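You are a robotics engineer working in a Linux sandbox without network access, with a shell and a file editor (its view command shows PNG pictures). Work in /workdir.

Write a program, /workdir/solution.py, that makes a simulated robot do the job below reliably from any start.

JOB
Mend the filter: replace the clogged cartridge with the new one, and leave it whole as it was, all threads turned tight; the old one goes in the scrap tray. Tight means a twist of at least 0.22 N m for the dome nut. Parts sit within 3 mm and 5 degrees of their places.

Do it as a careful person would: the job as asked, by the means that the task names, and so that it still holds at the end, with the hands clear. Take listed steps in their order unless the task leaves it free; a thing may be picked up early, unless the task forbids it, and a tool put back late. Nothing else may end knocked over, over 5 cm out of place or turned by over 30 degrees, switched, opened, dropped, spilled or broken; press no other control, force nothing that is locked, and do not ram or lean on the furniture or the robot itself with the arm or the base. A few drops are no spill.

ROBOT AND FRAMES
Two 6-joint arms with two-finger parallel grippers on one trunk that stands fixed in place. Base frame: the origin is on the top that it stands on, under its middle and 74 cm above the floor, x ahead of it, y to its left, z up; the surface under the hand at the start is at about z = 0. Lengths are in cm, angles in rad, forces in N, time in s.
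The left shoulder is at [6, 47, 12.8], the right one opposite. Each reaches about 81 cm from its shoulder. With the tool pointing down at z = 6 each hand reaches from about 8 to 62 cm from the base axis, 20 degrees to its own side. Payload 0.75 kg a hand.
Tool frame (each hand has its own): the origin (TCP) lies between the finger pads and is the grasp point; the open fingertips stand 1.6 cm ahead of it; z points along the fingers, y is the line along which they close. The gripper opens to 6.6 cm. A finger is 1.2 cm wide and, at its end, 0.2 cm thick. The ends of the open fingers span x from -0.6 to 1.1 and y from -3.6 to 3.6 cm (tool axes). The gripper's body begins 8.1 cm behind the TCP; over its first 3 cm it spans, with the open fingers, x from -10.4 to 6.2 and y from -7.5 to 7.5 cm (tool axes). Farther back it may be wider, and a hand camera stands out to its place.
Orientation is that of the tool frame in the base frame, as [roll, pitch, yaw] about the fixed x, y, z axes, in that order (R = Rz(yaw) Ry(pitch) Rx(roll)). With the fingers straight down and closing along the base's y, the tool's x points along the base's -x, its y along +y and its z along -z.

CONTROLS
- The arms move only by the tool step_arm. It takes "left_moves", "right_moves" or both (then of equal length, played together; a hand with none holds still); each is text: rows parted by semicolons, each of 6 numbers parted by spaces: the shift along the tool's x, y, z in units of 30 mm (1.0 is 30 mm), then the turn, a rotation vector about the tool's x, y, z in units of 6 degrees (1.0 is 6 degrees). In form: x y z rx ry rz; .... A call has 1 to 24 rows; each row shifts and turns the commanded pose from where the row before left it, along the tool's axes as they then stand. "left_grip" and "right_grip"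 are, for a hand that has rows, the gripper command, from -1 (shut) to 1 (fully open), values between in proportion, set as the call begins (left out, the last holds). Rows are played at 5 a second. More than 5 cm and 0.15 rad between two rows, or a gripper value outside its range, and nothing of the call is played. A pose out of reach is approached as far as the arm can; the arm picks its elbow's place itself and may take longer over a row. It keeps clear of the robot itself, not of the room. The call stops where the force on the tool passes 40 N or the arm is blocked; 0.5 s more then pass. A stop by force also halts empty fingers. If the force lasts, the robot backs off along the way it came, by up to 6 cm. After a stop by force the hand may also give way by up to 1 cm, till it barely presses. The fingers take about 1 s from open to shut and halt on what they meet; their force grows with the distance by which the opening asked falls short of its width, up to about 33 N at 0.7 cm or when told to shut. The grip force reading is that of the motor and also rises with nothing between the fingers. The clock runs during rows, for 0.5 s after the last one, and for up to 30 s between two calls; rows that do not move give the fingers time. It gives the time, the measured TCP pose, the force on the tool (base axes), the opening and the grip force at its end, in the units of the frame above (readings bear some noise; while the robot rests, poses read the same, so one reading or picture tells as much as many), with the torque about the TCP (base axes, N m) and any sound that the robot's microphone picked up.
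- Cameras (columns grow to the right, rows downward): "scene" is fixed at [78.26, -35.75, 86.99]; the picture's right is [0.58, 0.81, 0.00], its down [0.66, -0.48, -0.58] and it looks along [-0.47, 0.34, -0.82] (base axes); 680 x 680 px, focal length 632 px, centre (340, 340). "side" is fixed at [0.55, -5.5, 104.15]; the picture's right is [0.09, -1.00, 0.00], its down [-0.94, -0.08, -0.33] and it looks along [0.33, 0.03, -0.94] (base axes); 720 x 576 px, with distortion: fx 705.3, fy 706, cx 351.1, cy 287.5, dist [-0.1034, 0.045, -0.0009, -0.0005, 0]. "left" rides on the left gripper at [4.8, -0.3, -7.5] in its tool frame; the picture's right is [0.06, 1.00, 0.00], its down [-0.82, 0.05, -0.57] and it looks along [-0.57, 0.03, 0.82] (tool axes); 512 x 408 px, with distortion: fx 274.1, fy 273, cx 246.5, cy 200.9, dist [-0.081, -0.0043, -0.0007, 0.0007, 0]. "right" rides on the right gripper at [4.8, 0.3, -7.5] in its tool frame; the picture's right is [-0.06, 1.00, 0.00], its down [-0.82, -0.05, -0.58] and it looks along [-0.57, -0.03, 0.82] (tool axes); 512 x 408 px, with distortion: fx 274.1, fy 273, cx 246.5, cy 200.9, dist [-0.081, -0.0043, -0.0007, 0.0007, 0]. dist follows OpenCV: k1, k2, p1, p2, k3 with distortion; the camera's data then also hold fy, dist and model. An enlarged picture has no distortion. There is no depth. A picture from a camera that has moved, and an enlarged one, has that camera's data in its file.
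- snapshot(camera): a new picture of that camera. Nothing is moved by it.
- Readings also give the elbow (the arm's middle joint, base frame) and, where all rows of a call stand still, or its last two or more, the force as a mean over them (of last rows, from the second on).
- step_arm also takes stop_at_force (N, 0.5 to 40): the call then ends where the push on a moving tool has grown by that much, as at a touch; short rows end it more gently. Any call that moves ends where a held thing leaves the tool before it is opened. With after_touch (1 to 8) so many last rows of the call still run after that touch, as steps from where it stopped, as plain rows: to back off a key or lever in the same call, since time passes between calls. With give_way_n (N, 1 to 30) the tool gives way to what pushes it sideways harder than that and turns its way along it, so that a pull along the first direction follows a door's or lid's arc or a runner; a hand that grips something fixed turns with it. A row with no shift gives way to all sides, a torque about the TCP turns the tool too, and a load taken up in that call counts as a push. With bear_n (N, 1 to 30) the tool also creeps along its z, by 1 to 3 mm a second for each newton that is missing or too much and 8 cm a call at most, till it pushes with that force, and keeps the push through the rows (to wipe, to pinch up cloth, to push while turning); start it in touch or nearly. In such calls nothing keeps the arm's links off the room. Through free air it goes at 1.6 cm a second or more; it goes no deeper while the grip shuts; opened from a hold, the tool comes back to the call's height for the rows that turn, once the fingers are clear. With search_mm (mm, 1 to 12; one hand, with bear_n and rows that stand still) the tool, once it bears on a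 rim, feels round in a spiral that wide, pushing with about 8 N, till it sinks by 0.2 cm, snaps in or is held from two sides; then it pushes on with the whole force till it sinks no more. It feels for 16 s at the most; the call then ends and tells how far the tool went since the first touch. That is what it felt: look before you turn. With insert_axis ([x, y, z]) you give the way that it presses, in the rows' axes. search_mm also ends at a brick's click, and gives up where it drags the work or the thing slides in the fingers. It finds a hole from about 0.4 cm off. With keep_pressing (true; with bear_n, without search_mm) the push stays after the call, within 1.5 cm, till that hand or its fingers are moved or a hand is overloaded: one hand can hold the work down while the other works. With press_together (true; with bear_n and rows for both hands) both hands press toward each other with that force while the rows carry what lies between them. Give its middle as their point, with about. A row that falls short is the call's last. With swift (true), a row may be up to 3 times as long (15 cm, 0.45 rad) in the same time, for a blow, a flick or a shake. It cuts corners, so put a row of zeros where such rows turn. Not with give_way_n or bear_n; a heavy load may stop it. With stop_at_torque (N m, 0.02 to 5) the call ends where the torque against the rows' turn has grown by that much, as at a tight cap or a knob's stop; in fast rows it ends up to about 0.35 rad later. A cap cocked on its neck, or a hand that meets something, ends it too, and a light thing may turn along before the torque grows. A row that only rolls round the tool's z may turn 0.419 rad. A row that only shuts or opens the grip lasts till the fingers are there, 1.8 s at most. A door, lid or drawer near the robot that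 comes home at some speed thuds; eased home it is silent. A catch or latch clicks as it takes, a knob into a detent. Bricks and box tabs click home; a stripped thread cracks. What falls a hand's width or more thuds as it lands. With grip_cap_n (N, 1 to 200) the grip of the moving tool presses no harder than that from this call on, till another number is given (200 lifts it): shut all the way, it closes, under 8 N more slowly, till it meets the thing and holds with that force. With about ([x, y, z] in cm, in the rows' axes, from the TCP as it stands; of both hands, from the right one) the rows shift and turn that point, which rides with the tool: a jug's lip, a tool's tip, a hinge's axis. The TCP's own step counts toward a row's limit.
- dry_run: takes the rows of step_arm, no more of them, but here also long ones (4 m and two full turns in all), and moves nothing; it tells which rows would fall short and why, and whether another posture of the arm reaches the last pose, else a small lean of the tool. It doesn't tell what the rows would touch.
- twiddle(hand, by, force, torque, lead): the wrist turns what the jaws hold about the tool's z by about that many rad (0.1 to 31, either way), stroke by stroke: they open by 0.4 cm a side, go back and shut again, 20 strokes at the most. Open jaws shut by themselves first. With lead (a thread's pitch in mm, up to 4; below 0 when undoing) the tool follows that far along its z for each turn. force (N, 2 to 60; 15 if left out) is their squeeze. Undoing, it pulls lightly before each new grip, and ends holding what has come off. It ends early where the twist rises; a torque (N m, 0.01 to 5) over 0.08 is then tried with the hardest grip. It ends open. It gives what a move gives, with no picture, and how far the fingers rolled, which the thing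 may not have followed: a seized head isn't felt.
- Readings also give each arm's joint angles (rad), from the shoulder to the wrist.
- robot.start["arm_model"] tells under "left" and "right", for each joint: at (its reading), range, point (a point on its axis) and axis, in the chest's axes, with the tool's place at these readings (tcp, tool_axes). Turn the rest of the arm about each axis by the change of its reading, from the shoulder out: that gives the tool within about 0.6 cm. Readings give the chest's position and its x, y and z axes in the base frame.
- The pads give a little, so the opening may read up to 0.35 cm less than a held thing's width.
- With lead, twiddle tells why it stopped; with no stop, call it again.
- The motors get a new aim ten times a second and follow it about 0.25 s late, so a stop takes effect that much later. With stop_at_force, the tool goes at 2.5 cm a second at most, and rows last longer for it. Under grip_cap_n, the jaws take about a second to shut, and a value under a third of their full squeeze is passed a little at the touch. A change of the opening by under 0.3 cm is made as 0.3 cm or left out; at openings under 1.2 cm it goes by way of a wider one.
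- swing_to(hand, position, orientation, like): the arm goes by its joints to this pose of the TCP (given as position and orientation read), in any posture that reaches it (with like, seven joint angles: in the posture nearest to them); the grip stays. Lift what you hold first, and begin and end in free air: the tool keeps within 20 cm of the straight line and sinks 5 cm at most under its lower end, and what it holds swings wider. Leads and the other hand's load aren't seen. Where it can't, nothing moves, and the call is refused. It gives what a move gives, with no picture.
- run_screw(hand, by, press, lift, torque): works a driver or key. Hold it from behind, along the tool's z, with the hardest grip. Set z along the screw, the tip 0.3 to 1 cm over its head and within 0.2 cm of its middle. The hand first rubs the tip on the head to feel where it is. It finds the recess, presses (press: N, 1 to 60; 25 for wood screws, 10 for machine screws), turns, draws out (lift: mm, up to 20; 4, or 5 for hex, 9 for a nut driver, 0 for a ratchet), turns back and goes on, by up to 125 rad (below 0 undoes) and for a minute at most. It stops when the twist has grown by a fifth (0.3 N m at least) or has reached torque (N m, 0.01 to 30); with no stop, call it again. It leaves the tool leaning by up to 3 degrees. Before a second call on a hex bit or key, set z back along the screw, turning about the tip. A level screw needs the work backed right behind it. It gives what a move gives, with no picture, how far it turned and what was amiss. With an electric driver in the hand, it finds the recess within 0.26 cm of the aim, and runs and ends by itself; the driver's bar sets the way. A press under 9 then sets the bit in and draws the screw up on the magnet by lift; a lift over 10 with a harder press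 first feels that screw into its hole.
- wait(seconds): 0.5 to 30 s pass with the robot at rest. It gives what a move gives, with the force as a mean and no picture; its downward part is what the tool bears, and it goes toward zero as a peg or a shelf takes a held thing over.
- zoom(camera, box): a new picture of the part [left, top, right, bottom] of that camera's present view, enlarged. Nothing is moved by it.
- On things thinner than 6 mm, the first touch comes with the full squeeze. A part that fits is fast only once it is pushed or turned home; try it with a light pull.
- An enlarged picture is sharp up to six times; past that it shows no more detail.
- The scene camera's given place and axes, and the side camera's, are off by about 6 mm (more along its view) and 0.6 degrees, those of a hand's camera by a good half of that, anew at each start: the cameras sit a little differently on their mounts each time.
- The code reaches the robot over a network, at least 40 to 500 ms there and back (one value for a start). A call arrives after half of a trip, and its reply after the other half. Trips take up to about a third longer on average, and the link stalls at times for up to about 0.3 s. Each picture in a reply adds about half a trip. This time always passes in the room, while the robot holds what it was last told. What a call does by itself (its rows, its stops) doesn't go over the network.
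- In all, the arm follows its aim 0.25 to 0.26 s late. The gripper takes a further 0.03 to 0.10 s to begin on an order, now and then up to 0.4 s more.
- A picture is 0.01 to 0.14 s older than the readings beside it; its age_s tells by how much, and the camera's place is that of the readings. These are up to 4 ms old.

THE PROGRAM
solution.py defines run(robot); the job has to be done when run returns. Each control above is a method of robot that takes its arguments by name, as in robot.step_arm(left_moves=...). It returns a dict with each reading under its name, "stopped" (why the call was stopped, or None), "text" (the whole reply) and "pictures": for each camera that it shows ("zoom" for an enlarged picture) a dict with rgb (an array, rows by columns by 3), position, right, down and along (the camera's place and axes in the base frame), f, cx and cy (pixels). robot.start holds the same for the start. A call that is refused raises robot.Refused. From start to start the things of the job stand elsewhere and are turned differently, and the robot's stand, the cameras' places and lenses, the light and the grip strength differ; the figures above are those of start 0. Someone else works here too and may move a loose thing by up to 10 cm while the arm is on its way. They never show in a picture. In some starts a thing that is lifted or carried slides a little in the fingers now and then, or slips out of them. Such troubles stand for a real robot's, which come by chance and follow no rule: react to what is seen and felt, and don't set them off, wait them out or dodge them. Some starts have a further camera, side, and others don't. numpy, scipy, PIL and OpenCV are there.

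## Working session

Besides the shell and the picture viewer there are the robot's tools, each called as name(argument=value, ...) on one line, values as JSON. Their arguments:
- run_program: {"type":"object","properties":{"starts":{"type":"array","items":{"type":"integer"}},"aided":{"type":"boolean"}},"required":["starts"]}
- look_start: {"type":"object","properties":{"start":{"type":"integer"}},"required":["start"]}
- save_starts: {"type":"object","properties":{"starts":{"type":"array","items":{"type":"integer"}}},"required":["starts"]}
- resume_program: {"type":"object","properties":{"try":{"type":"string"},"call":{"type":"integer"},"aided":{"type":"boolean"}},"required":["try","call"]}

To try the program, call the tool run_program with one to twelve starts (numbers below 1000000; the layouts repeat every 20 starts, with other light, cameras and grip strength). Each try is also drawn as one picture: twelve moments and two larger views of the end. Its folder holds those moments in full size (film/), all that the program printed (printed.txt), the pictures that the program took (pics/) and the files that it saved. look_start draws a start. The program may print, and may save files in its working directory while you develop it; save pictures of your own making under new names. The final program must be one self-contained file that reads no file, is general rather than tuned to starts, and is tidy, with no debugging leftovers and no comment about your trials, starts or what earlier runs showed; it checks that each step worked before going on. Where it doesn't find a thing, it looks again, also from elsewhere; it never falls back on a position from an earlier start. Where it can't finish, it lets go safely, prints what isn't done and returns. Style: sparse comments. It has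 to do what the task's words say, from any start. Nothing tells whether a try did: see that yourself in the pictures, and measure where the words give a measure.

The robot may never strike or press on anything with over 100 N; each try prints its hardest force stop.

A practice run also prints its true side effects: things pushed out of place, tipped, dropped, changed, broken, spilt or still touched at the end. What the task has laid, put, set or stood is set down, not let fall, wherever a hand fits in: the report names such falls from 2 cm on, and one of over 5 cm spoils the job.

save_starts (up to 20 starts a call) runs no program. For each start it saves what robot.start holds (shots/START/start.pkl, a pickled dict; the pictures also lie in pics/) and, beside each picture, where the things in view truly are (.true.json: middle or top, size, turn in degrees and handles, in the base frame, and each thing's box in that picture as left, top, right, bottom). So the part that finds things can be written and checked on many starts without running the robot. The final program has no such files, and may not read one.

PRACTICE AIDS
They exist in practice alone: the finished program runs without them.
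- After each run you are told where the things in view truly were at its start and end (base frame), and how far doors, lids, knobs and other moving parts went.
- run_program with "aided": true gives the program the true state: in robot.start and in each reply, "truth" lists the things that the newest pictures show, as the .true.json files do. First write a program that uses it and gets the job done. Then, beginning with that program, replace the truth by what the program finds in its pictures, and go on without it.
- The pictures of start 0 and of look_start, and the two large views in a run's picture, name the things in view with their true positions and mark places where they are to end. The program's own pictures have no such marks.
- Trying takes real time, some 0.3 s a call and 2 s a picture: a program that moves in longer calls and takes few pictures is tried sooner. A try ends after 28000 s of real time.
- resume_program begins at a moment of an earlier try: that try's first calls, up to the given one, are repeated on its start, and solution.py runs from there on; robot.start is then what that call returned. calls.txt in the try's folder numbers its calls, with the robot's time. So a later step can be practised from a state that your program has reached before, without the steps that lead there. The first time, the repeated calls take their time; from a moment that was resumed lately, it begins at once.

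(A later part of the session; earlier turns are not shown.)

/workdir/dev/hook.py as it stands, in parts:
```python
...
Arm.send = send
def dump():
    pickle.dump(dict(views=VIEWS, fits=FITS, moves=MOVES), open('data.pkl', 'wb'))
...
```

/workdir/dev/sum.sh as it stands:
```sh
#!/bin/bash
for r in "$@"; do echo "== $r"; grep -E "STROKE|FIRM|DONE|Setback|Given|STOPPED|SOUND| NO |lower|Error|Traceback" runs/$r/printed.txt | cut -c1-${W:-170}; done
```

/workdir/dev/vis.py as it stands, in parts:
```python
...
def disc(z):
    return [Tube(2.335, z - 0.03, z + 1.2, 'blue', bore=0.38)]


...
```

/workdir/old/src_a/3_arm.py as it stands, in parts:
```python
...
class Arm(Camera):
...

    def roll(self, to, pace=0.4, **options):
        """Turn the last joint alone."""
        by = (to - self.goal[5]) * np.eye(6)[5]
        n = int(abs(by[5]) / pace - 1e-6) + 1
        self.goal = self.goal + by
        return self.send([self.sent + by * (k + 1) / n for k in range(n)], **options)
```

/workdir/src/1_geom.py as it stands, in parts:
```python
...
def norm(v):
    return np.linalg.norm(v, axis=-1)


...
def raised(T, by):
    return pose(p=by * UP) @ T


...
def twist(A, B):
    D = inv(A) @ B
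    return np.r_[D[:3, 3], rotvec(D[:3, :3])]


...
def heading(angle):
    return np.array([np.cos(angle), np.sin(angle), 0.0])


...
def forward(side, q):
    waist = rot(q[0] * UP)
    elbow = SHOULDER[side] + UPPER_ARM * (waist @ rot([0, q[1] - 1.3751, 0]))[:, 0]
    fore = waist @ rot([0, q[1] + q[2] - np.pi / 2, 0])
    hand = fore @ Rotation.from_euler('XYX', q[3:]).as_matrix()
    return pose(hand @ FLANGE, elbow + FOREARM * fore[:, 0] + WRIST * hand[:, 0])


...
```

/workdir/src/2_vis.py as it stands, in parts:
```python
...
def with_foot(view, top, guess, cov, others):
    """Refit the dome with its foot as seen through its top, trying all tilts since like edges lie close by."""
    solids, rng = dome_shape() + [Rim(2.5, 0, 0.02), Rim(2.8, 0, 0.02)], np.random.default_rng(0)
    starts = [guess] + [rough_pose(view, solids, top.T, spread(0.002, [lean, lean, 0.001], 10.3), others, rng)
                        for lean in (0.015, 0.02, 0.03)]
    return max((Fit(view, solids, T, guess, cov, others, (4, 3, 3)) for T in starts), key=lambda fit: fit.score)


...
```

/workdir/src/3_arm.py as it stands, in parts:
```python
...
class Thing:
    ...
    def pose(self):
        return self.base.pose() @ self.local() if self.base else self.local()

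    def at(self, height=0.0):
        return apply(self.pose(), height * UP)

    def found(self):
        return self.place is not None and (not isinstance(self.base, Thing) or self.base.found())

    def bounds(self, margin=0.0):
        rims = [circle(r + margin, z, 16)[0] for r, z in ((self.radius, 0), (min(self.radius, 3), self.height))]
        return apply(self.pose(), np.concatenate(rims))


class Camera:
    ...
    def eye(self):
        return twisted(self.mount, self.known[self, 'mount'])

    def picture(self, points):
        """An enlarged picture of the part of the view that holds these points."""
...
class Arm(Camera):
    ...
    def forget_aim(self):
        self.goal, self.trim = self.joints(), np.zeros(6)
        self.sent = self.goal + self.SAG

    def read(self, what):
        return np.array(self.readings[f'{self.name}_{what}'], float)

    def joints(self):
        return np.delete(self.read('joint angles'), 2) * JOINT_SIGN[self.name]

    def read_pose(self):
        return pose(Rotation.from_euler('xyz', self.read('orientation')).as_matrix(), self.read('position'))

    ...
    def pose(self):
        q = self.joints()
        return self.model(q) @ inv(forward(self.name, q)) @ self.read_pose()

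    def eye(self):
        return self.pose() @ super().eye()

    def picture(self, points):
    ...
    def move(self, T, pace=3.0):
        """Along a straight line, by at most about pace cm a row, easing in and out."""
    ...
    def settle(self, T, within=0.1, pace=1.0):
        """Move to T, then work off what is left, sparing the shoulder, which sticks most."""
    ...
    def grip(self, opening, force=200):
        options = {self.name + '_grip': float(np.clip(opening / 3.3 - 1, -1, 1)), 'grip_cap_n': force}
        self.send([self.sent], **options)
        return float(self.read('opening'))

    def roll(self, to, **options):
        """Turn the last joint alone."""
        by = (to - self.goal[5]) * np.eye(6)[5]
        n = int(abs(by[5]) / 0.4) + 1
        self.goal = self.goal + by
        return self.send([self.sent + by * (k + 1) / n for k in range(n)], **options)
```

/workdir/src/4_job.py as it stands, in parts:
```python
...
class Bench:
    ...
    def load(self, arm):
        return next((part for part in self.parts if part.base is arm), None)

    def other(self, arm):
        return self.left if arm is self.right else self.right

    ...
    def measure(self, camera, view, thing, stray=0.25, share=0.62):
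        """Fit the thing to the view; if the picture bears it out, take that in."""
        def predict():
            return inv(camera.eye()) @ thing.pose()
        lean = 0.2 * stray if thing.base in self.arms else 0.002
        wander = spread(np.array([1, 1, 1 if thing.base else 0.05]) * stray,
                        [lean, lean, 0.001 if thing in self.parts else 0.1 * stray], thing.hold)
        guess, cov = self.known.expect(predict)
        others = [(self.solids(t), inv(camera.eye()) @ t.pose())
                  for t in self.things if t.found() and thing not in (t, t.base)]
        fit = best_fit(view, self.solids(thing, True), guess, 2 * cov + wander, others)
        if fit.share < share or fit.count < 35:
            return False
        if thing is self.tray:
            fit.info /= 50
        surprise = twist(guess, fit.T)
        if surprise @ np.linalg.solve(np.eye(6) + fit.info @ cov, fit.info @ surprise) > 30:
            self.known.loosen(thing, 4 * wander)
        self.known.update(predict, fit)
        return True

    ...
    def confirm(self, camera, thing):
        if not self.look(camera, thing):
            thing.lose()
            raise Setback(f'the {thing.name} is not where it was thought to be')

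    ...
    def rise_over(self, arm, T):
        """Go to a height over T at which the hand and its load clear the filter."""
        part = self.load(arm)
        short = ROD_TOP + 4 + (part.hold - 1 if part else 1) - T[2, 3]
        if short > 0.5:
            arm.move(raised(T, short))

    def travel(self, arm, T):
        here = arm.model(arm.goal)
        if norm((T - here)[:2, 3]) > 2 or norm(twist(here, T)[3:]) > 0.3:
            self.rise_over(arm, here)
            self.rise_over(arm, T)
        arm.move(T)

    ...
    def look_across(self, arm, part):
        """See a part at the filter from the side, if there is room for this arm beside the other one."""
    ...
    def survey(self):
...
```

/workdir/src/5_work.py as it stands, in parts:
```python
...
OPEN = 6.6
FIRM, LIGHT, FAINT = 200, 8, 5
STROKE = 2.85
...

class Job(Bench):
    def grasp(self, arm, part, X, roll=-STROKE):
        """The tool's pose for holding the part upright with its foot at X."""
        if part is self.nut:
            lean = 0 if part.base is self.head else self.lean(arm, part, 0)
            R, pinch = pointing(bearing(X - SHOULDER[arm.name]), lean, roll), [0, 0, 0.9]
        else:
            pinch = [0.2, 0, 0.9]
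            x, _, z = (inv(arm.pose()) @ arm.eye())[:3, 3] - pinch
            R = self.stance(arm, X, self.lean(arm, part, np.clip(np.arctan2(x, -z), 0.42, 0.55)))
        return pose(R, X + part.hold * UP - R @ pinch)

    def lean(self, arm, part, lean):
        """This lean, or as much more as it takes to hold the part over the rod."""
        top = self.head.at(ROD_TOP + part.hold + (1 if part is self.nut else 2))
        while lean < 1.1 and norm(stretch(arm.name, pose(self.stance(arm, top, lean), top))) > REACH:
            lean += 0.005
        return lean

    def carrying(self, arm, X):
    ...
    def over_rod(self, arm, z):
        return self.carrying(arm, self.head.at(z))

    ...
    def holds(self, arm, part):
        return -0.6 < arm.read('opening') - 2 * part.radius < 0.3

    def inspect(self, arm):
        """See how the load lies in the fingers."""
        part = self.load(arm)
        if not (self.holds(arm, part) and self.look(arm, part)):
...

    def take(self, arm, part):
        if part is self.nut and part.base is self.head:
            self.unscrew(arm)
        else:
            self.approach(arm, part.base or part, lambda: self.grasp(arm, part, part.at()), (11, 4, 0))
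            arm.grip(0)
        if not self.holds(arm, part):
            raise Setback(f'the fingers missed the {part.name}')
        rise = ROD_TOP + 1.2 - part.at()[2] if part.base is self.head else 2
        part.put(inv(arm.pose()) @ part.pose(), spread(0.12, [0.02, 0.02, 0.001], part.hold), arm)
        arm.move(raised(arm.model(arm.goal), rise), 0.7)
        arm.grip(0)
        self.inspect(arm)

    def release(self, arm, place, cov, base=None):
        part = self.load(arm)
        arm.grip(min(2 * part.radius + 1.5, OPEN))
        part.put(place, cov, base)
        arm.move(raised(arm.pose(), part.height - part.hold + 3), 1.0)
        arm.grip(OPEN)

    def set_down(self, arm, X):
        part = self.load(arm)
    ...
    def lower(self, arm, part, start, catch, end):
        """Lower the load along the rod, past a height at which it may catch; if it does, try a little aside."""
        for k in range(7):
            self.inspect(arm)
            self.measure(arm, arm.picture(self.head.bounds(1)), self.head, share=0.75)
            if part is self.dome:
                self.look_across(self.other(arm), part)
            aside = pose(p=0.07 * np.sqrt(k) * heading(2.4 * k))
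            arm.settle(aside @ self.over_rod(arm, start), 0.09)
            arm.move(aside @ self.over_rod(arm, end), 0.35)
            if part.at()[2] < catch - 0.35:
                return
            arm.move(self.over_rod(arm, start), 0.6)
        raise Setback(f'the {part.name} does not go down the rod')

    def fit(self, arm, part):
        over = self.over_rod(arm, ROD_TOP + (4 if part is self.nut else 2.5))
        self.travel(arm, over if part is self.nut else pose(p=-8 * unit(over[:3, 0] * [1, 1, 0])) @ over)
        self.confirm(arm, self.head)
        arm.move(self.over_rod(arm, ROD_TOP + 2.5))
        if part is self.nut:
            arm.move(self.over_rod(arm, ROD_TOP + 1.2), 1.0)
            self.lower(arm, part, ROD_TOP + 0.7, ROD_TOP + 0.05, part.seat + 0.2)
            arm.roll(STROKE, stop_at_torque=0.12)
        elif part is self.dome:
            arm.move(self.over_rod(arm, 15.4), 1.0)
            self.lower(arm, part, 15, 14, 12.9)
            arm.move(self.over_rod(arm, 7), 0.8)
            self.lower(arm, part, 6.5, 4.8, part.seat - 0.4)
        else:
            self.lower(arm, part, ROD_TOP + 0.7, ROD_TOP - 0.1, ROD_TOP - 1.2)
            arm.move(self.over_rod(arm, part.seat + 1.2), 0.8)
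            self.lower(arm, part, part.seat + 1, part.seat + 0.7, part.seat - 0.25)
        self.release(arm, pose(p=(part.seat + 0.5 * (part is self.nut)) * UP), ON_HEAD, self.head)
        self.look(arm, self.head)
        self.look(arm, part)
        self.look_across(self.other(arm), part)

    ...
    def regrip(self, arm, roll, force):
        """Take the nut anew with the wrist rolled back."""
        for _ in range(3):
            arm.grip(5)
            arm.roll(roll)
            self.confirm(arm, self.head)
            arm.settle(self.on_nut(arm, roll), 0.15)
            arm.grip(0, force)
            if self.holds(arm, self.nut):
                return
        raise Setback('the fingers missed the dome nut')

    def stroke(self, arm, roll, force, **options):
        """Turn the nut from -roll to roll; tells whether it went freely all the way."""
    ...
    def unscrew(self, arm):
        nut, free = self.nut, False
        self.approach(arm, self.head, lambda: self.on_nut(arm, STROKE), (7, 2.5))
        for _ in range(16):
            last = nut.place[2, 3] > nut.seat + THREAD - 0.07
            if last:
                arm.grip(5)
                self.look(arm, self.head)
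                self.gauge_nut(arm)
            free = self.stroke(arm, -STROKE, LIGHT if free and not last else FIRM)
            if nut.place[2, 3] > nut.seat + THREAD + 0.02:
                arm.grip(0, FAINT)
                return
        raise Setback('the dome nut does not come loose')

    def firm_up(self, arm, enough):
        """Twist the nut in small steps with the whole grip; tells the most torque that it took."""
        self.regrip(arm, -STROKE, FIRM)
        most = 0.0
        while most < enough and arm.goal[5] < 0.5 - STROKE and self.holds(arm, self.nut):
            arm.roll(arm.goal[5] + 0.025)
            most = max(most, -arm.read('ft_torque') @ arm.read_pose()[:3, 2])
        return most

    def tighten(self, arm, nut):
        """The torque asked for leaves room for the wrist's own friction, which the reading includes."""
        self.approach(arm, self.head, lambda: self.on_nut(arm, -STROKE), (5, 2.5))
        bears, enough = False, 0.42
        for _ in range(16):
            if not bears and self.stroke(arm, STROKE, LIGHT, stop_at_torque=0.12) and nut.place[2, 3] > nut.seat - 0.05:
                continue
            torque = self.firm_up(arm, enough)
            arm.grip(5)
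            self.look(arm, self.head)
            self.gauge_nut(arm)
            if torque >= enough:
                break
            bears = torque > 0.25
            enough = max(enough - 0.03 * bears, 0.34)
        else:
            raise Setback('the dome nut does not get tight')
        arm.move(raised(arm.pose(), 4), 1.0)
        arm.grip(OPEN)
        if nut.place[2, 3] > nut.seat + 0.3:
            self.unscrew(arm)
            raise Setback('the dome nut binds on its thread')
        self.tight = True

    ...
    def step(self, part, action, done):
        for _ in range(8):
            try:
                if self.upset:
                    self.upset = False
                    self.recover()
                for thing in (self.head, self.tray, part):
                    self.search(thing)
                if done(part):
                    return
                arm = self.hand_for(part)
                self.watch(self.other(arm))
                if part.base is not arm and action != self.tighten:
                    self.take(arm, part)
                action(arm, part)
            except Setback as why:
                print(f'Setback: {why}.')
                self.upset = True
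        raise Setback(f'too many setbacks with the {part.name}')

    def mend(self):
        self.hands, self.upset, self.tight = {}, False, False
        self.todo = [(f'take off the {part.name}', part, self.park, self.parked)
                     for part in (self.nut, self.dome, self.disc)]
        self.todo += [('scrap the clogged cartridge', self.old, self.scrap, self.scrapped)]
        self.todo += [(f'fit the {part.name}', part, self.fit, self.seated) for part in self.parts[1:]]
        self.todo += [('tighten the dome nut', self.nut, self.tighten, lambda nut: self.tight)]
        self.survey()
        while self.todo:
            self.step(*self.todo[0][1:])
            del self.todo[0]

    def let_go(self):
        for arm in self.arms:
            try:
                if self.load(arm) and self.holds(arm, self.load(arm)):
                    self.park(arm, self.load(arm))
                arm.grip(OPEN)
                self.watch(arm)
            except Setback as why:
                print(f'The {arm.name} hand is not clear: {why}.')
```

```bash
cd /workdir && python3 - <<'EOF'
def sub(path, *pairs):
    s=open(path).read()
    for a,b in pairs:
        assert s.count(a)==1,(path,a,s.count(a))
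        s=s.replace(a,b)
    open(path,'w').write(s)
open('dev/sub.py','w').write('''def sub(path, *pairs):
    s=open(path).read()
    for a,b in pairs:
        assert s.count(a)==1,(path,a,s.count(a))
        s=s.replace(a,b)
    open(path,'w').write(s)
''')
sub('src/3_arm.py',
('''    def roll(self, to, **options):
        """Turn the last joint alone."""
        by = (to - self.goal[5]) * np.eye(6)[5]
        n = int(abs(by[5]) / 0.4) + 1
''','''    def roll(self, to, pace=0.4, **options):
        """Turn the last joint alone."""
        by = (to - self.goal[5]) * np.eye(6)[5]
        n = int(abs(by[5]) / pace) + 1
'''),
('''    def read(self, what):''','''    def check_aim(self):
        """In free air: the robot may have set its commanded pose anew without telling."""
        off = twist(forward(self.name, self.joints()), forward(self.name, self.sent - self.SAG))
        if norm(off[:3]) > 1.6 or norm(off[3:]) > 0.04:
            self.forget_aim()

    def read(self, what):'''))
sub('src/4_job.py',
('''        if fit.share < share or fit.count < 35:''','''        if thing is self.dome and thing.base is camera:
            fit = with_foot(view, fit, guess, 2 * cov + wander, others)
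        if fit.share < share or fit.count < 35:'''),
('''            self.rise_over(arm, here)
''','''            self.rise_over(arm, here)
            arm.check_aim()
'''))
sub('src/5_work.py',
('''class Job(Bench):
''','''class Job(Bench):
    def __init__(self, robot):
        super().__init__(robot)
        self.troubles = (Setback, robot.Refused)
        self.hands, self.upset, self.tight = {}, False, False
        self.todo = [(f'take off the {part.name}', part, self.park, self.parked)
                     for part in (self.nut, self.dome, self.disc)]
        self.todo += [('scrap the clogged cartridge', self.old, self.scrap, self.scrapped)]
        self.todo += [(f'fit the {part.name}', part, self.fit, self.seated) for part in self.parts[1:]]
        self.todo += [('tighten the dome nut', self.nut, self.tighten, lambda nut: self.tight)]

'''),
('''        self.hands, self.upset, self.tight = {}, False, False
        self.todo = [(f'take off the {part.name}', part, self.park, self.parked)
                     for part in (self.nut, self.dome, self.disc)]
        self.todo += [('scrap the clogged cartridge', self.old, self.scrap, self.scrapped)]
        self.todo += [(f'fit the {part.name}', part, self.fit, self.seated) for part in self.parts[1:]]
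        self.todo += [('tighten the dome nut', self.nut, self.tighten, lambda nut: self.tight)]
        self.survey()''','''        self.survey()'''),
('''            self.measure(arm, arm.picture(self.head.bounds(1)), self.head, share=0.75)
            if part is self.dome:
                self.look_across(self.other(arm), part)
            aside = pose(p=0.07 * np.sqrt(k) * heading(2.4 * k))
            arm.settle(aside @ self.over_rod(arm, start), 0.09)
''','''            self.measure(arm, arm.picture(self.head.bounds(1)), self.head, share=0.62 if part is self.dome else 0.75)
            if part is self.dome and catch < self.disc.seat:
                self.look_across(self.other(arm), part)
            aside = pose(p=0.07 * np.sqrt(k) * heading(2.4 * k))
            arm.settle(aside @ self.over_rod(arm, np.clip(part.at()[2], start, start + 0.6)), 0.09)
'''),
('''            arm.move(self.over_rod(arm, start), 0.6)
''','''            start = max(start, part.at()[2] + 0.7)
            arm.move(self.over_rod(arm, start + 0.3), 0.6)
'''),
('''            arm.move(self.over_rod(arm, ROD_TOP + 1.2), 1.0)
''','''            arm.move(self.over_rod(arm, ROD_TOP + 1), 1.0)
'''),
('''            arm.move(self.over_rod(arm, 15.4), 1.0)
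            self.lower(arm, part, 15, 14, 12.9)
            arm.move(self.over_rod(arm, 7), 0.8)
            self.lower(arm, part, 6.5, 4.8, part.seat - 0.4)
        else:
            self.lower(arm, part, ROD_TOP + 0.7, ROD_TOP - 0.1, ROD_TOP - 1.2)
            arm.move(self.over_rod(arm, part.seat + 1.2), 0.8)
''','''            arm.move(self.over_rod(arm, 15.2), 1.0)
            self.lower(arm, part, 14.7, 14, 12.9)
            arm.settle(self.over_rod(arm, 6.7), 0.25, 0.8)
            arm.move(self.over_rod(arm, 5.4), 0.35)
            self.lower(arm, part, 5.3, 4.8, part.seat - 0.4)
        else:
            arm.move(self.over_rod(arm, ROD_TOP + 1), 1.0)
            self.lower(arm, part, ROD_TOP + 0.6, 14.7, 13.6)
            arm.move(self.over_rod(arm, part.seat + 0.9), 0.8)
'''),
('''        self.confirm(arm, self.head)
        arm.move(self.over_rod(arm, ROD_TOP + 2.5))
''','''        self.inspect(arm)
        self.confirm(arm, self.head)
        arm.move(self.over_rod(arm, ROD_TOP + 2.5))
'''),
('''            arm.grip(5)
            arm.roll(roll)
''','''            arm.grip(OPEN)
            arm.roll(roll)
'''),
('''            if last:
                arm.grip(5)
''','''            if last:
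                arm.grip(OPEN)
'''),
('''        most = 0.0
        while most < enough and arm.goal[5] < 0.5 - STROKE and self.holds(arm, self.nut):
            arm.roll(arm.goal[5] + 0.025)
            most = max(most, -arm.read('ft_torque') @ arm.read_pose()[:3, 2])
        return most
''','''        torques, most = [], 0.0
        while most < enough and arm.goal[5] < 0.6 - STROKE and self.holds(arm, self.nut):
            arm.roll(arm.goal[5] + 0.025)
            torques.append(-arm.read('ft_torque') @ arm.read_pose()[:3, 2])
            most = max(most, sum(torques[-3:]) / 3)
        arm.roll(arm.joints()[5])
        return most
'''),
('''            if not bears and self.stroke(arm, STROKE, LIGHT, stop_at_torque=0.12) and nut.place[2, 3] > nut.seat - 0.05:
                continue
            torque = self.firm_up(arm, enough)
            arm.grip(5)
''','''            pace = 0.4 if nut.place[2, 3] > nut.seat + 0.2 else 0.24
            if not bears and self.stroke(arm, STROKE, LIGHT, pace=pace, stop_at_torque=0.12):
                if nut.place[2, 3] > nut.seat - 0.05:
                    continue
            torque = self.firm_up(arm, enough)
            arm.grip(OPEN)
'''),
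('''        arm.move(raised(arm.pose(), 4), 1.0)
        arm.grip(OPEN)
''','''        arm.move(raised(arm.pose(), 4), 1.0)
'''),
('''            except Setback as why:
                print(f'Setback: {why}.')''','''            except self.troubles as why:
                print(f'Setback: {why}.')'''),
('''            except Setback as why:
                print(f'The {arm.name} hand''','''            except self.troubles as why:
                print(f'The {arm.name} hand'''),
('''                if self.load(arm) and self.holds(arm, self.load(arm)):
''','''                if self.head.found() and self.load(arm) and self.holds(arm, self.load(arm)):
'''))
s=open('dev/hook.py').read()
s=s.replace('''def dump():''','''_forget = Arm.check_aim
def check_aim(self):
    s = self.sent; off = twist(forward(self.name, self.joints()), forward(self.name, s - self.SAG)); _forget(self)
    if self.sent is not s: print('  ANCHOR', self.name, off[:3], off[3:] * 1000)
Arm.check_aim = check_aim
def dump():''')
open('dev/hook.py','w').write(s)
EOF
sed -i 's/STROKE|FIRM|DONE/ANCHOR|FIRM|DONE/' dev/sum.sh; ./build.sh dev/hook.py dev/full.py && python3 -c "import solution"
```

```text
1376 solution.py
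```

run_program(starts=[62,64,66,68,69,71,73,75,76,78,79,41], aided=true)

```text
start 62: the program ran to its end; ended at 803 s after 406 calls; force stops 0; side effects: none; picture: runs/023_start62/film.png
truly, at the start (base frame, cm): filter head middle [29.3, 1.9, 8.0], turned -89.0 degrees; new cartridge middle [26.6, 25.5, 4.0], turned -94.0 degrees; pressure disc middle [29.3, 1.9, 13.4], turned -89.0 degrees; filter dome middle [29.3, 1.9, 9.4], turned -89.0 degrees; dome nut middle [29.3, 1.9, 15.4], turned -89.0 degrees; clogged cartridge middle [29.3, 1.9, 8.8], turned -89.0 degrees; scrap top [29.6, -16.9, 0.4], turned -83.0 degrees; scrap tray middle [29.6, -16.9, 1.8], turned -83.0 degrees; filter leaflet middle [51.1, 30.9, 13.3], turned -84.0 degrees
truly, at the end (base frame, cm): filter head middle [29.3, 1.9, 8.0], turned -89.0 degrees; new cartridge middle [29.3, 1.8, 8.8], turned -111.0 degrees; pressure disc middle [29.4, 1.9, 13.4], turned -79.0 degrees; filter dome middle [29.3, 1.9, 9.4], turned -89.0 degrees; dome nut middle [29.3, 1.9, 15.4], turned 16.0 degrees; clogged cartridge middle [29.7, -16.8, 4.4], turned -101.0 degrees; scrap top [29.6, -16.9, 0.4], turned -83.0 degrees; filter leaflet middle [51.1, 30.9, 13.3], turned -84.0 degrees; scrap tray middle [29.6, -16.9, 1.8], turned -83.0 degrees
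ome nut local [ 0.    0.   14.68] true rel [0.  0.  7.4]
The filter is mended.
                                                                                                                                                                                                                                                                                                                                                                                                                                                                                                                                                                                                                                                                                                                                                                                                                                                                                                                                                                                                                                                                                                                                                                                                                                                                                                                                                                                                                                                                                                                                                                                                                                                                                                                                                                                                                                                                                                                                                                                                                                                                                                                                                                                                                                                                                                                                                                                                                 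                                                                               
END t 803.2 left []

start 64: the program ran to its end; ended at 900 s after 497 calls; force stops 0; side effects: none; picture: runs/023_start64/film.png
truly, at the start (base frame, cm): filter head middle [36.7, 3.1, 8.0], turned -76.0 degrees; new cartridge middle [32.9, 20.2, 4.0], turned -99.0 degrees; pressure disc middle [36.7, 3.1, 13.4], turned -76.0 degrees; filter dome middle [36.7, 3.1, 9.4], turned -76.0 degrees; dome nut middle [36.7, 3.1, 15.4], turned -76.0 degrees; clogged cartridge middle [36.7, 3.1, 8.8], turned -76.0 degrees; scrap top [31.9, -23.0, 0.4], turned -93.0 degrees; scrap tray middle [31.9, -23.0, 1.8], turned -93.0 degrees; filter leaflet middle [59.6, 29.0, 13.3], turned -92.0 degrees
truly, at the end (base frame, cm): filter head middle [36.7, 3.1, 8.0], turned -76.0 degrees; new cartridge middle [36.8, 3.1, 8.8], turned -110.0 degrees; pressure disc middle [36.6, 3.1, 13.4], turned -78.0 degrees; filter dome middle [36.6, 3.1, 9.4], turned -94.0 degrees; dome nut middle [36.7, 3.1, 15.4], turned 21.0 degrees; clogged cartridge middle [32.1, -23.1, 4.4], turned -91.0 degrees; scrap top [31.9, -23.0, 0.4], turned -93.0 degrees; scrap tray middle [31.9, -23.0, 1.8], turned -93.0 degrees; filter leaflet middle [59.6, 29.0, 13.3], turned -92.0 degrees
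ome nut local [ 0.    0.   14.68] true rel [0.  0.  7.4]
The filter is mended.
                                                                                                                                                                                                                                                                                                                                                                                                                                                                                                                                                                                                                                                                                                                                                                                                                                                                                                                                                                                                                                                                                                                                                                                                                                                                                                                                                                                                                                                                                                                                                                                                                                                                                                                                                                                                                                                                                                                                                                                                                                                                                                                                                                                                                                                                                                                                                                                                                 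                                                                               
END t 899.5 left []

start 66: the program ran to its end; ended at 768 s after 424 calls; force stops 0; side effects: none; picture: runs/023_start66/film.png
truly, at the start (base frame, cm): filter head middle [35.3, 1.0, 8.0], turned -86.0 degrees; new cartridge middle [31.6, 15.5, 4.0], turned -90.0 degrees; pressure disc middle [35.3, 1.0, 13.4], turned -86.0 degrees; filter dome middle [35.3, 1.0, 9.4], turned -86.0 degrees; dome nut middle [35.3, 1.0, 15.4], turned -86.0 degrees; clogged cartridge middle [35.3, 1.0, 8.8], turned -86.0 degrees; scrap top [35.5, -30.8, 0.4], turned -98.0 degrees; scrap tray middle [35.5, -30.8, 1.8], turned -98.0 degrees; filter leaflet middle [58.8, 23.0, 13.3], turned -90.0 degrees
truly, at the end (base frame, cm): filter head middle [35.6, 1.4, 8.0], turned -83.0 degrees; new cartridge middle [35.6, 1.3, 8.8], turned -97.0 degrees; pressure disc middle [35.6, 1.4, 13.4], turned -81.0 degrees; filter dome middle [35.6, 1.4, 9.4], turned -84.0 degrees; dome nut middle [35.6, 1.4, 15.4], turned 37.0 degrees; clogged cartridge middle [36.0, -30.6, 4.4], turned -113.0 degrees; scrap top [35.5, -30.8, 0.4], turned -98.0 degrees; scrap tray middle [35.5, -30.8, 1.8], turned -98.0 degrees; filter leaflet middle [58.8, 23.0, 13.3], turned -90.0 degrees
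ome nut local [ 0.    0.   14.68] true rel [0.  0.  7.4]
The filter is mended.
                                                                                                                                                                                                                                                                                                                                                                                                                                                                                                                                                                                                                                                                                                                                                                                                                                                                                                                                                                                                                                                                                                                                                                                                                                                                                                                                                                                                                                                                                                                                                                                                                                                                                                                                                                                                                                                                                                                                                                                                                                                                                                                                                                                                                                                                                                                                                                                                                 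                                                                               
END t 768.2 left []

start 68: the program ran to its end; ended at 911 s after 434 calls; force stops 0; side effects: none; picture: runs/023_start68/film.png
truly, at the start (base frame, cm): filter head middle [25.5, 2.0, 8.0], turned -98.0 degrees; new cartridge middle [20.7, 24.9, 4.0], turned -112.0 degrees; pressure disc middle [25.5, 2.0, 13.4], turned -98.0 degrees; filter dome middle [25.5, 2.0, 9.4], turned -98.0 degrees; dome nut middle [25.5, 2.0, 15.4], turned -98.0 degrees; clogged cartridge middle [25.5, 2.0, 8.8], turned -98.0 degrees; scrap top [30.4, -20.8, 0.4], turned -119.0 degrees; filter leaflet middle [43.8, 37.4, 13.3], turned -84.0 degrees; scrap tray middle [30.4, -20.8, 1.8], turned -119.0 degrees
truly, at the end (base frame, cm): filter head middle [25.5, 2.1, 8.0], turned -98.0 degrees; new cartridge middle [25.5, 2.0, 8.8], turned -123.0 degrees; pressure disc middle [25.5, 2.0, 13.4], turned -99.0 degrees; filter dome middle [25.5, 2.1, 9.4], turned -97.0 degrees; dome nut middle [25.5, 2.1, 15.4], turned -2.0 degrees; clogged cartridge middle [30.1, -20.9, 4.4], turned -118.0 degrees; scrap top [30.4, -20.8, 0.4], turned -119.0 degrees; filter leaflet middle [43.8, 37.4, 13.3], turned -84.0 degrees; scrap tray middle [30.4, -20.8, 1.8], turned -119.0 degrees
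ome nut local [ 0.    0.   14.68] true rel [0.  0.  7.4]
The filter is mended.
                                                                                                                                                                                                                                                                                                                                                                                                                                                                                                                                                                                                                                                                                                                                                                                                                                                                                                                                                                                                                                                                                                                                                                                                                                                                                                                                                                                                                                                                                                                                                                                                                                                                                                                                                                                                                                                                                                                                                                                                                                                                                                                                                                                                                                                                                                                                                                                                                 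                                                                               
END t 910.5 left []

start 69: the program ran to its end; ended at 722 s after 394 calls; force stops 0; side effects: none; picture: runs/023_start69/film.png
truly, at the start (base frame, cm): filter head middle [31.4, 5.7, 8.0], turned -77.0 degrees; new cartridge middle [26.8, 22.8, 4.0], turned -101.0 degrees; pressure disc middle [31.4, 5.7, 13.4], turned -77.0 degrees; filter dome middle [31.4, 5.7, 9.4], turned -77.0 degrees; dome nut middle [31.4, 5.7, 15.4], turned -77.0 degrees; clogged cartridge middle [31.4, 5.7, 8.8], turned -77.0 degrees; scrap top [30.0, -25.6, 0.4], turned -106.0 degrees; filter leaflet middle [52.9, 31.8, 13.3], turned -86.0 degrees; scrap tray middle [30.0, -25.6, 1.8], turned -106.0 degrees
truly, at the end (base frame, cm): filter head middle [31.4, 5.7, 8.0], turned -77.0 degrees; new cartridge middle [31.4, 5.7, 8.8], turned -111.0 degrees; pressure disc middle [31.3, 5.7, 13.4], turned -74.0 degrees; filter dome middle [31.3, 5.8, 9.4], turned -78.0 degrees; dome nut middle [31.4, 5.7, 15.4], turned 12.0 degrees; clogged cartridge middle [29.8, -25.4, 4.4], turned -99.0 degrees; scrap top [30.0, -25.6, 0.4], turned -106.0 degrees; scrap tray middle [30.0, -25.6, 1.8], turned -106.0 degrees; filter leaflet middle [52.9, 31.8, 13.3], turned -86.0 degrees
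ome nut local [ 0.    0.   14.69] true rel [0.  0.  7.4]
The filter is mended.
                                                                                                                                                                                                                                                                                                                                                                                                                                                                                                                                                                                                                                                                                                                                                                                                                                                                                                                                                                                                                                                                                                                                                                                                                                                                                                                                                                                                                                                                                                                                                                                                                                                                                                                                                                                                                                                                                                                                                                                                                                                                                                                                                                                                                                                                                                                                                                                                                 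                                                                               
END t 722.4 left []

start 71: the program ran to its end; ended at 854 s after 446 calls; force stops 0; side effects: none; picture: runs/023_start71/film.png
truly, at the start (base frame, cm): filter head middle [30.5, 1.7, 8.0], turned -98.0 degrees; new cartridge middle [27.2, 23.5, 4.0], turned -106.0 degrees; pressure disc middle [30.5, 1.7, 13.4], turned -98.0 degrees; filter dome middle [30.5, 1.7, 9.4], turned -98.0 degrees; dome nut middle [30.5, 1.7, 15.4], turned -98.0 degrees; clogged cartridge middle [30.5, 1.7, 8.8], turned -98.0 degrees; scrap top [29.1, -17.9, 0.4], turned -92.0 degrees; scrap tray middle [29.1, -17.9, 1.8], turned -92.0 degrees; filter leaflet middle [51.3, 31.0, 13.3], turned -91.0 degrees
truly, at the end (base frame, cm): filter head middle [30.6, 1.8, 8.0], turned -97.0 degrees; new cartridge middle [30.6, 1.7, 8.8], turned -119.0 degrees; pressure disc middle [30.5, 1.8, 13.4], turned -97.0 degrees; filter dome middle [30.6, 1.8, 9.4], turned -98.0 degrees; dome nut middle [30.6, 1.8, 15.4], turned 7.0 degrees; clogged cartridge middle [29.2, -17.6, 4.4], turned -107.0 degrees; scrap top [29.1, -17.9, 0.4], turned -92.0 degrees; filter leaflet middle [51.3, 31.0, 13.3], turned -91.0 degrees; scrap tray middle [29.1, -17.9, 1.8], turned -92.0 degrees
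ome nut local [ 0.    0.   14.69] true rel [0.  0.  7.4]
The filter is mended.
                                                                                                                                                                                                                                                                                                                                                                                                                                                                                                                                                                                                                                                                                                                                                                                                                                                                                                                                                                                                                                                                                                                                                                                                                                                                                                                                                                                                                                                                                                                                                                                                                                                                                                                                                                                                                                                                                                                                                                                                                                                                                                                                                                                                                                                                                                                                                                                                                 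                                                                               
END t 854.1 left []

start 73: the program ran to its end; ended at 801 s after 392 calls; force stops 0; side effects: none; picture: runs/023_start73/film.png
truly, at the start (base frame, cm): filter head middle [19.8, 1.5, 8.0], turned -82.0 degrees; new cartridge middle [15.6, 27.1, 4.0], turned -105.0 degrees; pressure disc middle [19.8, 1.5, 13.4], turned -82.0 degrees; filter dome middle [19.8, 1.5, 9.4], turned -82.0 degrees; dome nut middle [19.8, 1.5, 15.4], turned -82.0 degrees; clogged cartridge middle [19.8, 1.5, 8.8], turned -82.0 degrees; scrap top [21.7, -20.6, 0.4], turned -112.0 degrees; filter leaflet middle [40.7, 35.2, 13.3], turned -86.0 degrees; scrap tray middle [21.7, -20.6, 1.8], turned -112.0 degrees
truly, at the end (base frame, cm): filter head middle [19.8, 1.5, 8.0], turned -82.0 degrees; new cartridge middle [19.8, 1.5, 8.8], turned -115.0 degrees; pressure disc middle [19.9, 1.5, 13.4], turned -69.0 degrees; filter dome middle [19.9, 1.5, 9.4], turned -82.0 degrees; dome nut middle [19.8, 1.5, 15.4], turned 6.0 degrees; clogged cartridge middle [22.5, -20.7, 4.4], turned -97.0 degrees; scrap top [21.7, -20.6, 0.4], turned -112.0 degrees; filter leaflet middle [40.7, 35.2, 13.3], turned -86.0 degrees; scrap tray middle [21.7, -20.6, 1.8], turned -112.0 degrees
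ome nut local [ 0.    0.   14.69] true rel [0.  0.  7.4]
The filter is mended.
                                                                                                                                                                                                                                                                                                                                                                                                                                                                                                                                                                                                                                                                                                                                                                                                                                                                                                                                                                                                                                                                                                                                                                                                                                                                                                                                                                                                                                                                                                                                                                                                                                                                                                                                                                                                                                                                                                                                                                                                                                                                                                                                                                                                                                                                                                                                                                                                                 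                                                                               
END t 800.5 left []

start 75: the program ran to its end; ended at 782 s after 419 calls; force stops 0; side effects: none; picture: runs/023_start75/film.png
truly, at the start (base frame, cm): filter head middle [36.6, 4.4, 8.0], turned -100.0 degrees; new cartridge middle [31.0, 22.3, 4.0], turned -99.0 degrees; pressure disc middle [36.6, 4.4, 13.4], turned -100.0 degrees; filter dome middle [36.6, 4.4, 9.4], turned -100.0 degrees; dome nut middle [36.6, 4.4, 15.4], turned -100.0 degrees; clogged cartridge middle [36.6, 4.4, 8.8], turned -100.0 degrees; scrap top [38.8, -26.0, 0.4], turned -100.0 degrees; filter leaflet middle [57.8, 26.6, 13.3], turned -94.0 degrees; scrap tray middle [38.8, -26.0, 1.8], turned -100.0 degrees
truly, at the end (base frame, cm): filter head middle [36.4, 4.3, 8.0], turned -101.0 degrees; new cartridge middle [36.4, 4.3, 8.8], turned -110.0 degrees; pressure disc middle [36.3, 4.3, 13.4], turned -111.0 degrees; filter dome middle [36.4, 4.4, 9.4], turned -101.0 degrees; dome nut middle [36.4, 4.3, 15.4], turned 12.0 degrees; clogged cartridge middle [38.8, -25.9, 4.4], turned -126.0 degrees; scrap top [38.8, -26.0, 0.4], turned -100.0 degrees; scrap tray middle [38.8, -26.0, 1.8], turned -100.0 degrees; filter leaflet middle [57.8, 26.6, 13.3], turned -94.0 degrees
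ome nut local [ 0.    0.   14.67] true rel [0.  0.  7.4]
The filter is mended.
                                                                                                                                                                                                                                                                                                                                                                                                                                                                                                                                                                                                                                                                                                                                                                                                                                                                                                                                                                                                                                                                                                                                                                                                                                                                                                                                                                                                                                                                                                                                                                                                                                                                                                                                                                                                                                                                                                                                                                                                                                                                                                                                                                                                                                                                                                                                                                                                                 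                                                                               
END t 782.3 left []

start 76: the program ran to its end; ended at 906 s after 487 calls; force stops 0; side effects: none; picture: runs/023_start76/film.png
truly, at the start (base frame, cm): filter head middle [37.1, 0.3, 8.0], turned -102.0 degrees; new cartridge middle [31.7, 23.5, 4.0], turned -118.0 degrees; pressure disc middle [37.1, 0.3, 13.4], turned -102.0 degrees; filter dome middle [37.1, 0.3, 9.4], turned -102.0 degrees; dome nut middle [37.1, 0.3, 15.4], turned -102.0 degrees; clogged cartridge middle [37.1, 0.3, 8.8], turned -102.0 degrees; scrap top [38.4, -21.9, 0.4], turned -69.0 degrees; scrap tray middle [38.4, -21.9, 1.8], turned -69.0 degrees; filter leaflet middle [59.1, 32.4, 13.3], turned -90.0 degrees
truly, at the end (base frame, cm): filter head middle [37.1, 0.3, 8.0], turned -102.0 degrees; new cartridge middle [37.2, 0.3, 8.8], turned -133.0 degrees; pressure disc middle [37.1, 0.4, 13.4], turned -120.0 degrees; filter dome middle [37.1, 0.3, 9.4], turned -91.0 degrees; dome nut middle [37.1, 0.3, 15.4], turned 37.0 degrees; clogged cartridge middle [38.3, -21.8, 4.4], turned -120.0 degrees; scrap top [38.4, -21.9, 0.4], turned -69.0 degrees; scrap tray middle [38.4, -21.9, 1.8], turned -69.0 degrees; filter leaflet middle [59.1, 32.4, 13.3], turned -90.0 degrees
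ome nut local [ 0.    0.   14.69] true rel [0.  0.  7.4]
The filter is mended.
                                                                                                                                                                                                                                                                                                                                                                                                                                                                                                                                                                                                                                                                                                                                                                                                                                                                                                                                                                                                                                                                                                                                                                                                                                                                                                                                                                                                                                                                                                                                                                                                                                                                                                                                                                                                                                                                                                                                                                                                                                                                                                                                                                                                                                                                                                                                                                                                                 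                                                                               
END t 906.1 left []

start 78: the program ran to its end; ended at 1001 s after 474 calls; force stops 0; side effects: none; picture: runs/023_start78/film.png
truly, at the start (base frame, cm): filter head middle [36.1, -0.3, 8.0], turned -97.0 degrees; new cartridge middle [31.1, 13.7, 4.0], turned -70.0 degrees; pressure disc middle [36.1, -0.3, 13.4], turned -97.0 degrees; filter dome middle [36.1, -0.3, 9.4], turned -97.0 degrees; dome nut middle [36.1, -0.3, 15.4], turned -97.0 degrees; clogged cartridge middle [36.1, -0.3, 8.8], turned -97.0 degrees; scrap top [40.9, -27.5, 0.4], turned -108.0 degrees; scrap tray middle [40.9, -27.5, 1.8], turned -108.0 degrees; filter leaflet middle [55.1, 24.2, 13.3], turned -88.0 degrees
truly, at the end (base frame, cm): filter head middle [36.1, -0.3, 8.0], turned -97.0 degrees; new cartridge middle [36.1, -0.3, 8.8], turned -77.0 degrees; pressure disc middle [36.0, -0.3, 13.4], turned -79.0 degrees; filter dome middle [36.1, -0.3, 9.4], turned -97.0 degrees; dome nut middle [36.1, -0.3, 15.4], turned 76.0 degrees; clogged cartridge middle [40.6, -27.5, 4.4], turned -125.0 degrees; scrap top [40.9, -27.5, 0.4], turned -108.0 degrees; scrap tray middle [40.9, -27.5, 1.8], turned -108.0 degrees; filter leaflet middle [55.1, 24.2, 13.3], turned -88.0 degrees
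me nut local [ 0.    0.   14.59] true rel [0.  0.  7.4]
The filter is mended.
                                                                                                                                                                                                                                                                                                                                                                                                                                                                                                                                                                                                                                                                                                                                                                                                                                                                                                                                                                                                                                                                                                                                                                                                                                                                                                                                                                                                                                                                                                                                                                                                                                                                                                                                                                                                                                                                                                                                                                                                                                                                                                                                                                                                                                                                                                                                                                                                                  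                                                                              
END t 1000.8 left []

start 79: the program ran to its end; ended at 788 s after 435 calls; force stops 0; side effects: none; picture: runs/023_start79/film.png
truly, at the start (base frame, cm): filter head middle [33.4, 4.5, 8.0], turned -80.0 degrees; new cartridge middle [27.7, 25.1, 4.0], turned -111.0 degrees; pressure disc middle [33.4, 4.5, 13.4], turned -80.0 degrees; filter dome middle [33.4, 4.5, 9.4], turned -80.0 degrees; dome nut middle [33.4, 4.5, 15.4], turned -80.0 degrees; clogged cartridge middle [33.4, 4.5, 8.8], turned -80.0 degrees; scrap top [34.8, -18.0, 0.4], turned -99.0 degrees; scrap tray middle [34.8, -18.0, 1.8], turned -99.0 degrees; filter leaflet middle [46.6, 37.0, 13.3], turned -88.0 degrees
truly, at the end (base frame, cm): filter head middle [33.6, 4.7, 8.0], turned -79.0 degrees; new cartridge middle [33.5, 4.6, 8.8], turned -122.0 degrees; pressure disc middle [33.5, 4.7, 13.4], turned -72.0 degrees; filter dome middle [33.5, 4.7, 9.4], turned -79.0 degrees; dome nut middle [33.6, 4.7, 15.4], turned 40.0 degrees; clogged cartridge middle [34.7, -18.0, 4.4], turned -96.0 degrees; scrap top [34.8, -18.0, 0.4], turned -99.0 degrees; filter leaflet middle [46.6, 37.0, 13.3], turned -88.0 degrees; scrap tray middle [34.8, -18.0, 1.8], turned -99.0 degrees
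ome nut local [ 0.    0.   14.69] true rel [0.  0.  7.4]
The filter is mended.
                                                                                                                                                                                                                                                                                                                                                                                                                                                                                                                                                                                                                                                                                                                                                                                                                                                                                                                                                                                                                                                                                                                                                                                                                                                                                                                                                                                                                                                                                                                                                                                                                                                                                                                                                                                                                                                                                                                                                                                                                                                                                                                                                                                                                                                                                                                                                                                                                 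                                                                               
END t 788.2 left []

start 41: the program ran to its end; ended at 752 s after 467 calls; force stops 0; side effects: none; picture: runs/023_start41/film.png
truly, at the start (base frame, cm): filter head middle [31.5, -1.8, 8.0], turned -94.0 degrees; new cartridge middle [27.0, 18.9, 4.0], turned -121.0 degrees; pressure disc middle [31.5, -1.8, 13.4], turned -94.0 degrees; filter dome middle [31.5, -1.8, 9.4], turned -94.0 degrees; dome nut middle [31.5, -1.8, 15.4], turned -94.0 degrees; clogged cartridge middle [31.5, -1.8, 8.8], turned -94.0 degrees; scrap top [30.9, -21.3, 0.4], turned -91.0 degrees; scrap tray middle [30.9, -21.3, 1.8], turned -91.0 degrees; filter leaflet middle [54.0, 30.7, 13.3], turned -91.0 degrees
truly, at the end (base frame, cm): filter head middle [31.5, -1.8, 8.0], turned -94.0 degrees; new cartridge middle [27.0, 18.9, 4.0], turned -121.0 degrees; pressure disc middle [31.5, -1.9, 13.5], turned -116.0 degrees; filter dome middle [31.0, -4.0, 16.7], turned -147.0 degrees; dome nut middle [14.9, -10.0, 0.8], turned 43.0 degrees; clogged cartridge middle [31.6, -1.6, 8.9], turned -94.0 degrees; scrap top [30.9, -21.3, 0.4], turned -91.0 degrees; filter leaflet middle [54.0, 30.7, 13.3], turned -91.0 degrees; scrap tray middle [30.9, -21.3, 1.8], turned -91.0 degrees
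                                                                                                                                                                                                                                                                                                                                                                                                                                                                                                                                                                                                                                                                                                                                                                                                                                                                                                                                                                                                                                                                                                                                                                                                                                                                                                                                                                                                                                                                                                                                                                                                                                                                                                                                                                                                                                                                                                                                                                                                                                                                                                                                                                                                                                                                                                                                                                                 
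END t 751.5 left ['take off the dome', 'take off the pressure disc', 'scrap the clogged cartridge', 'fit the new cartridge', 'fit the pressure disc', 'fit the dome', 'fit the dome nut', 'tighten the dome nut']
```

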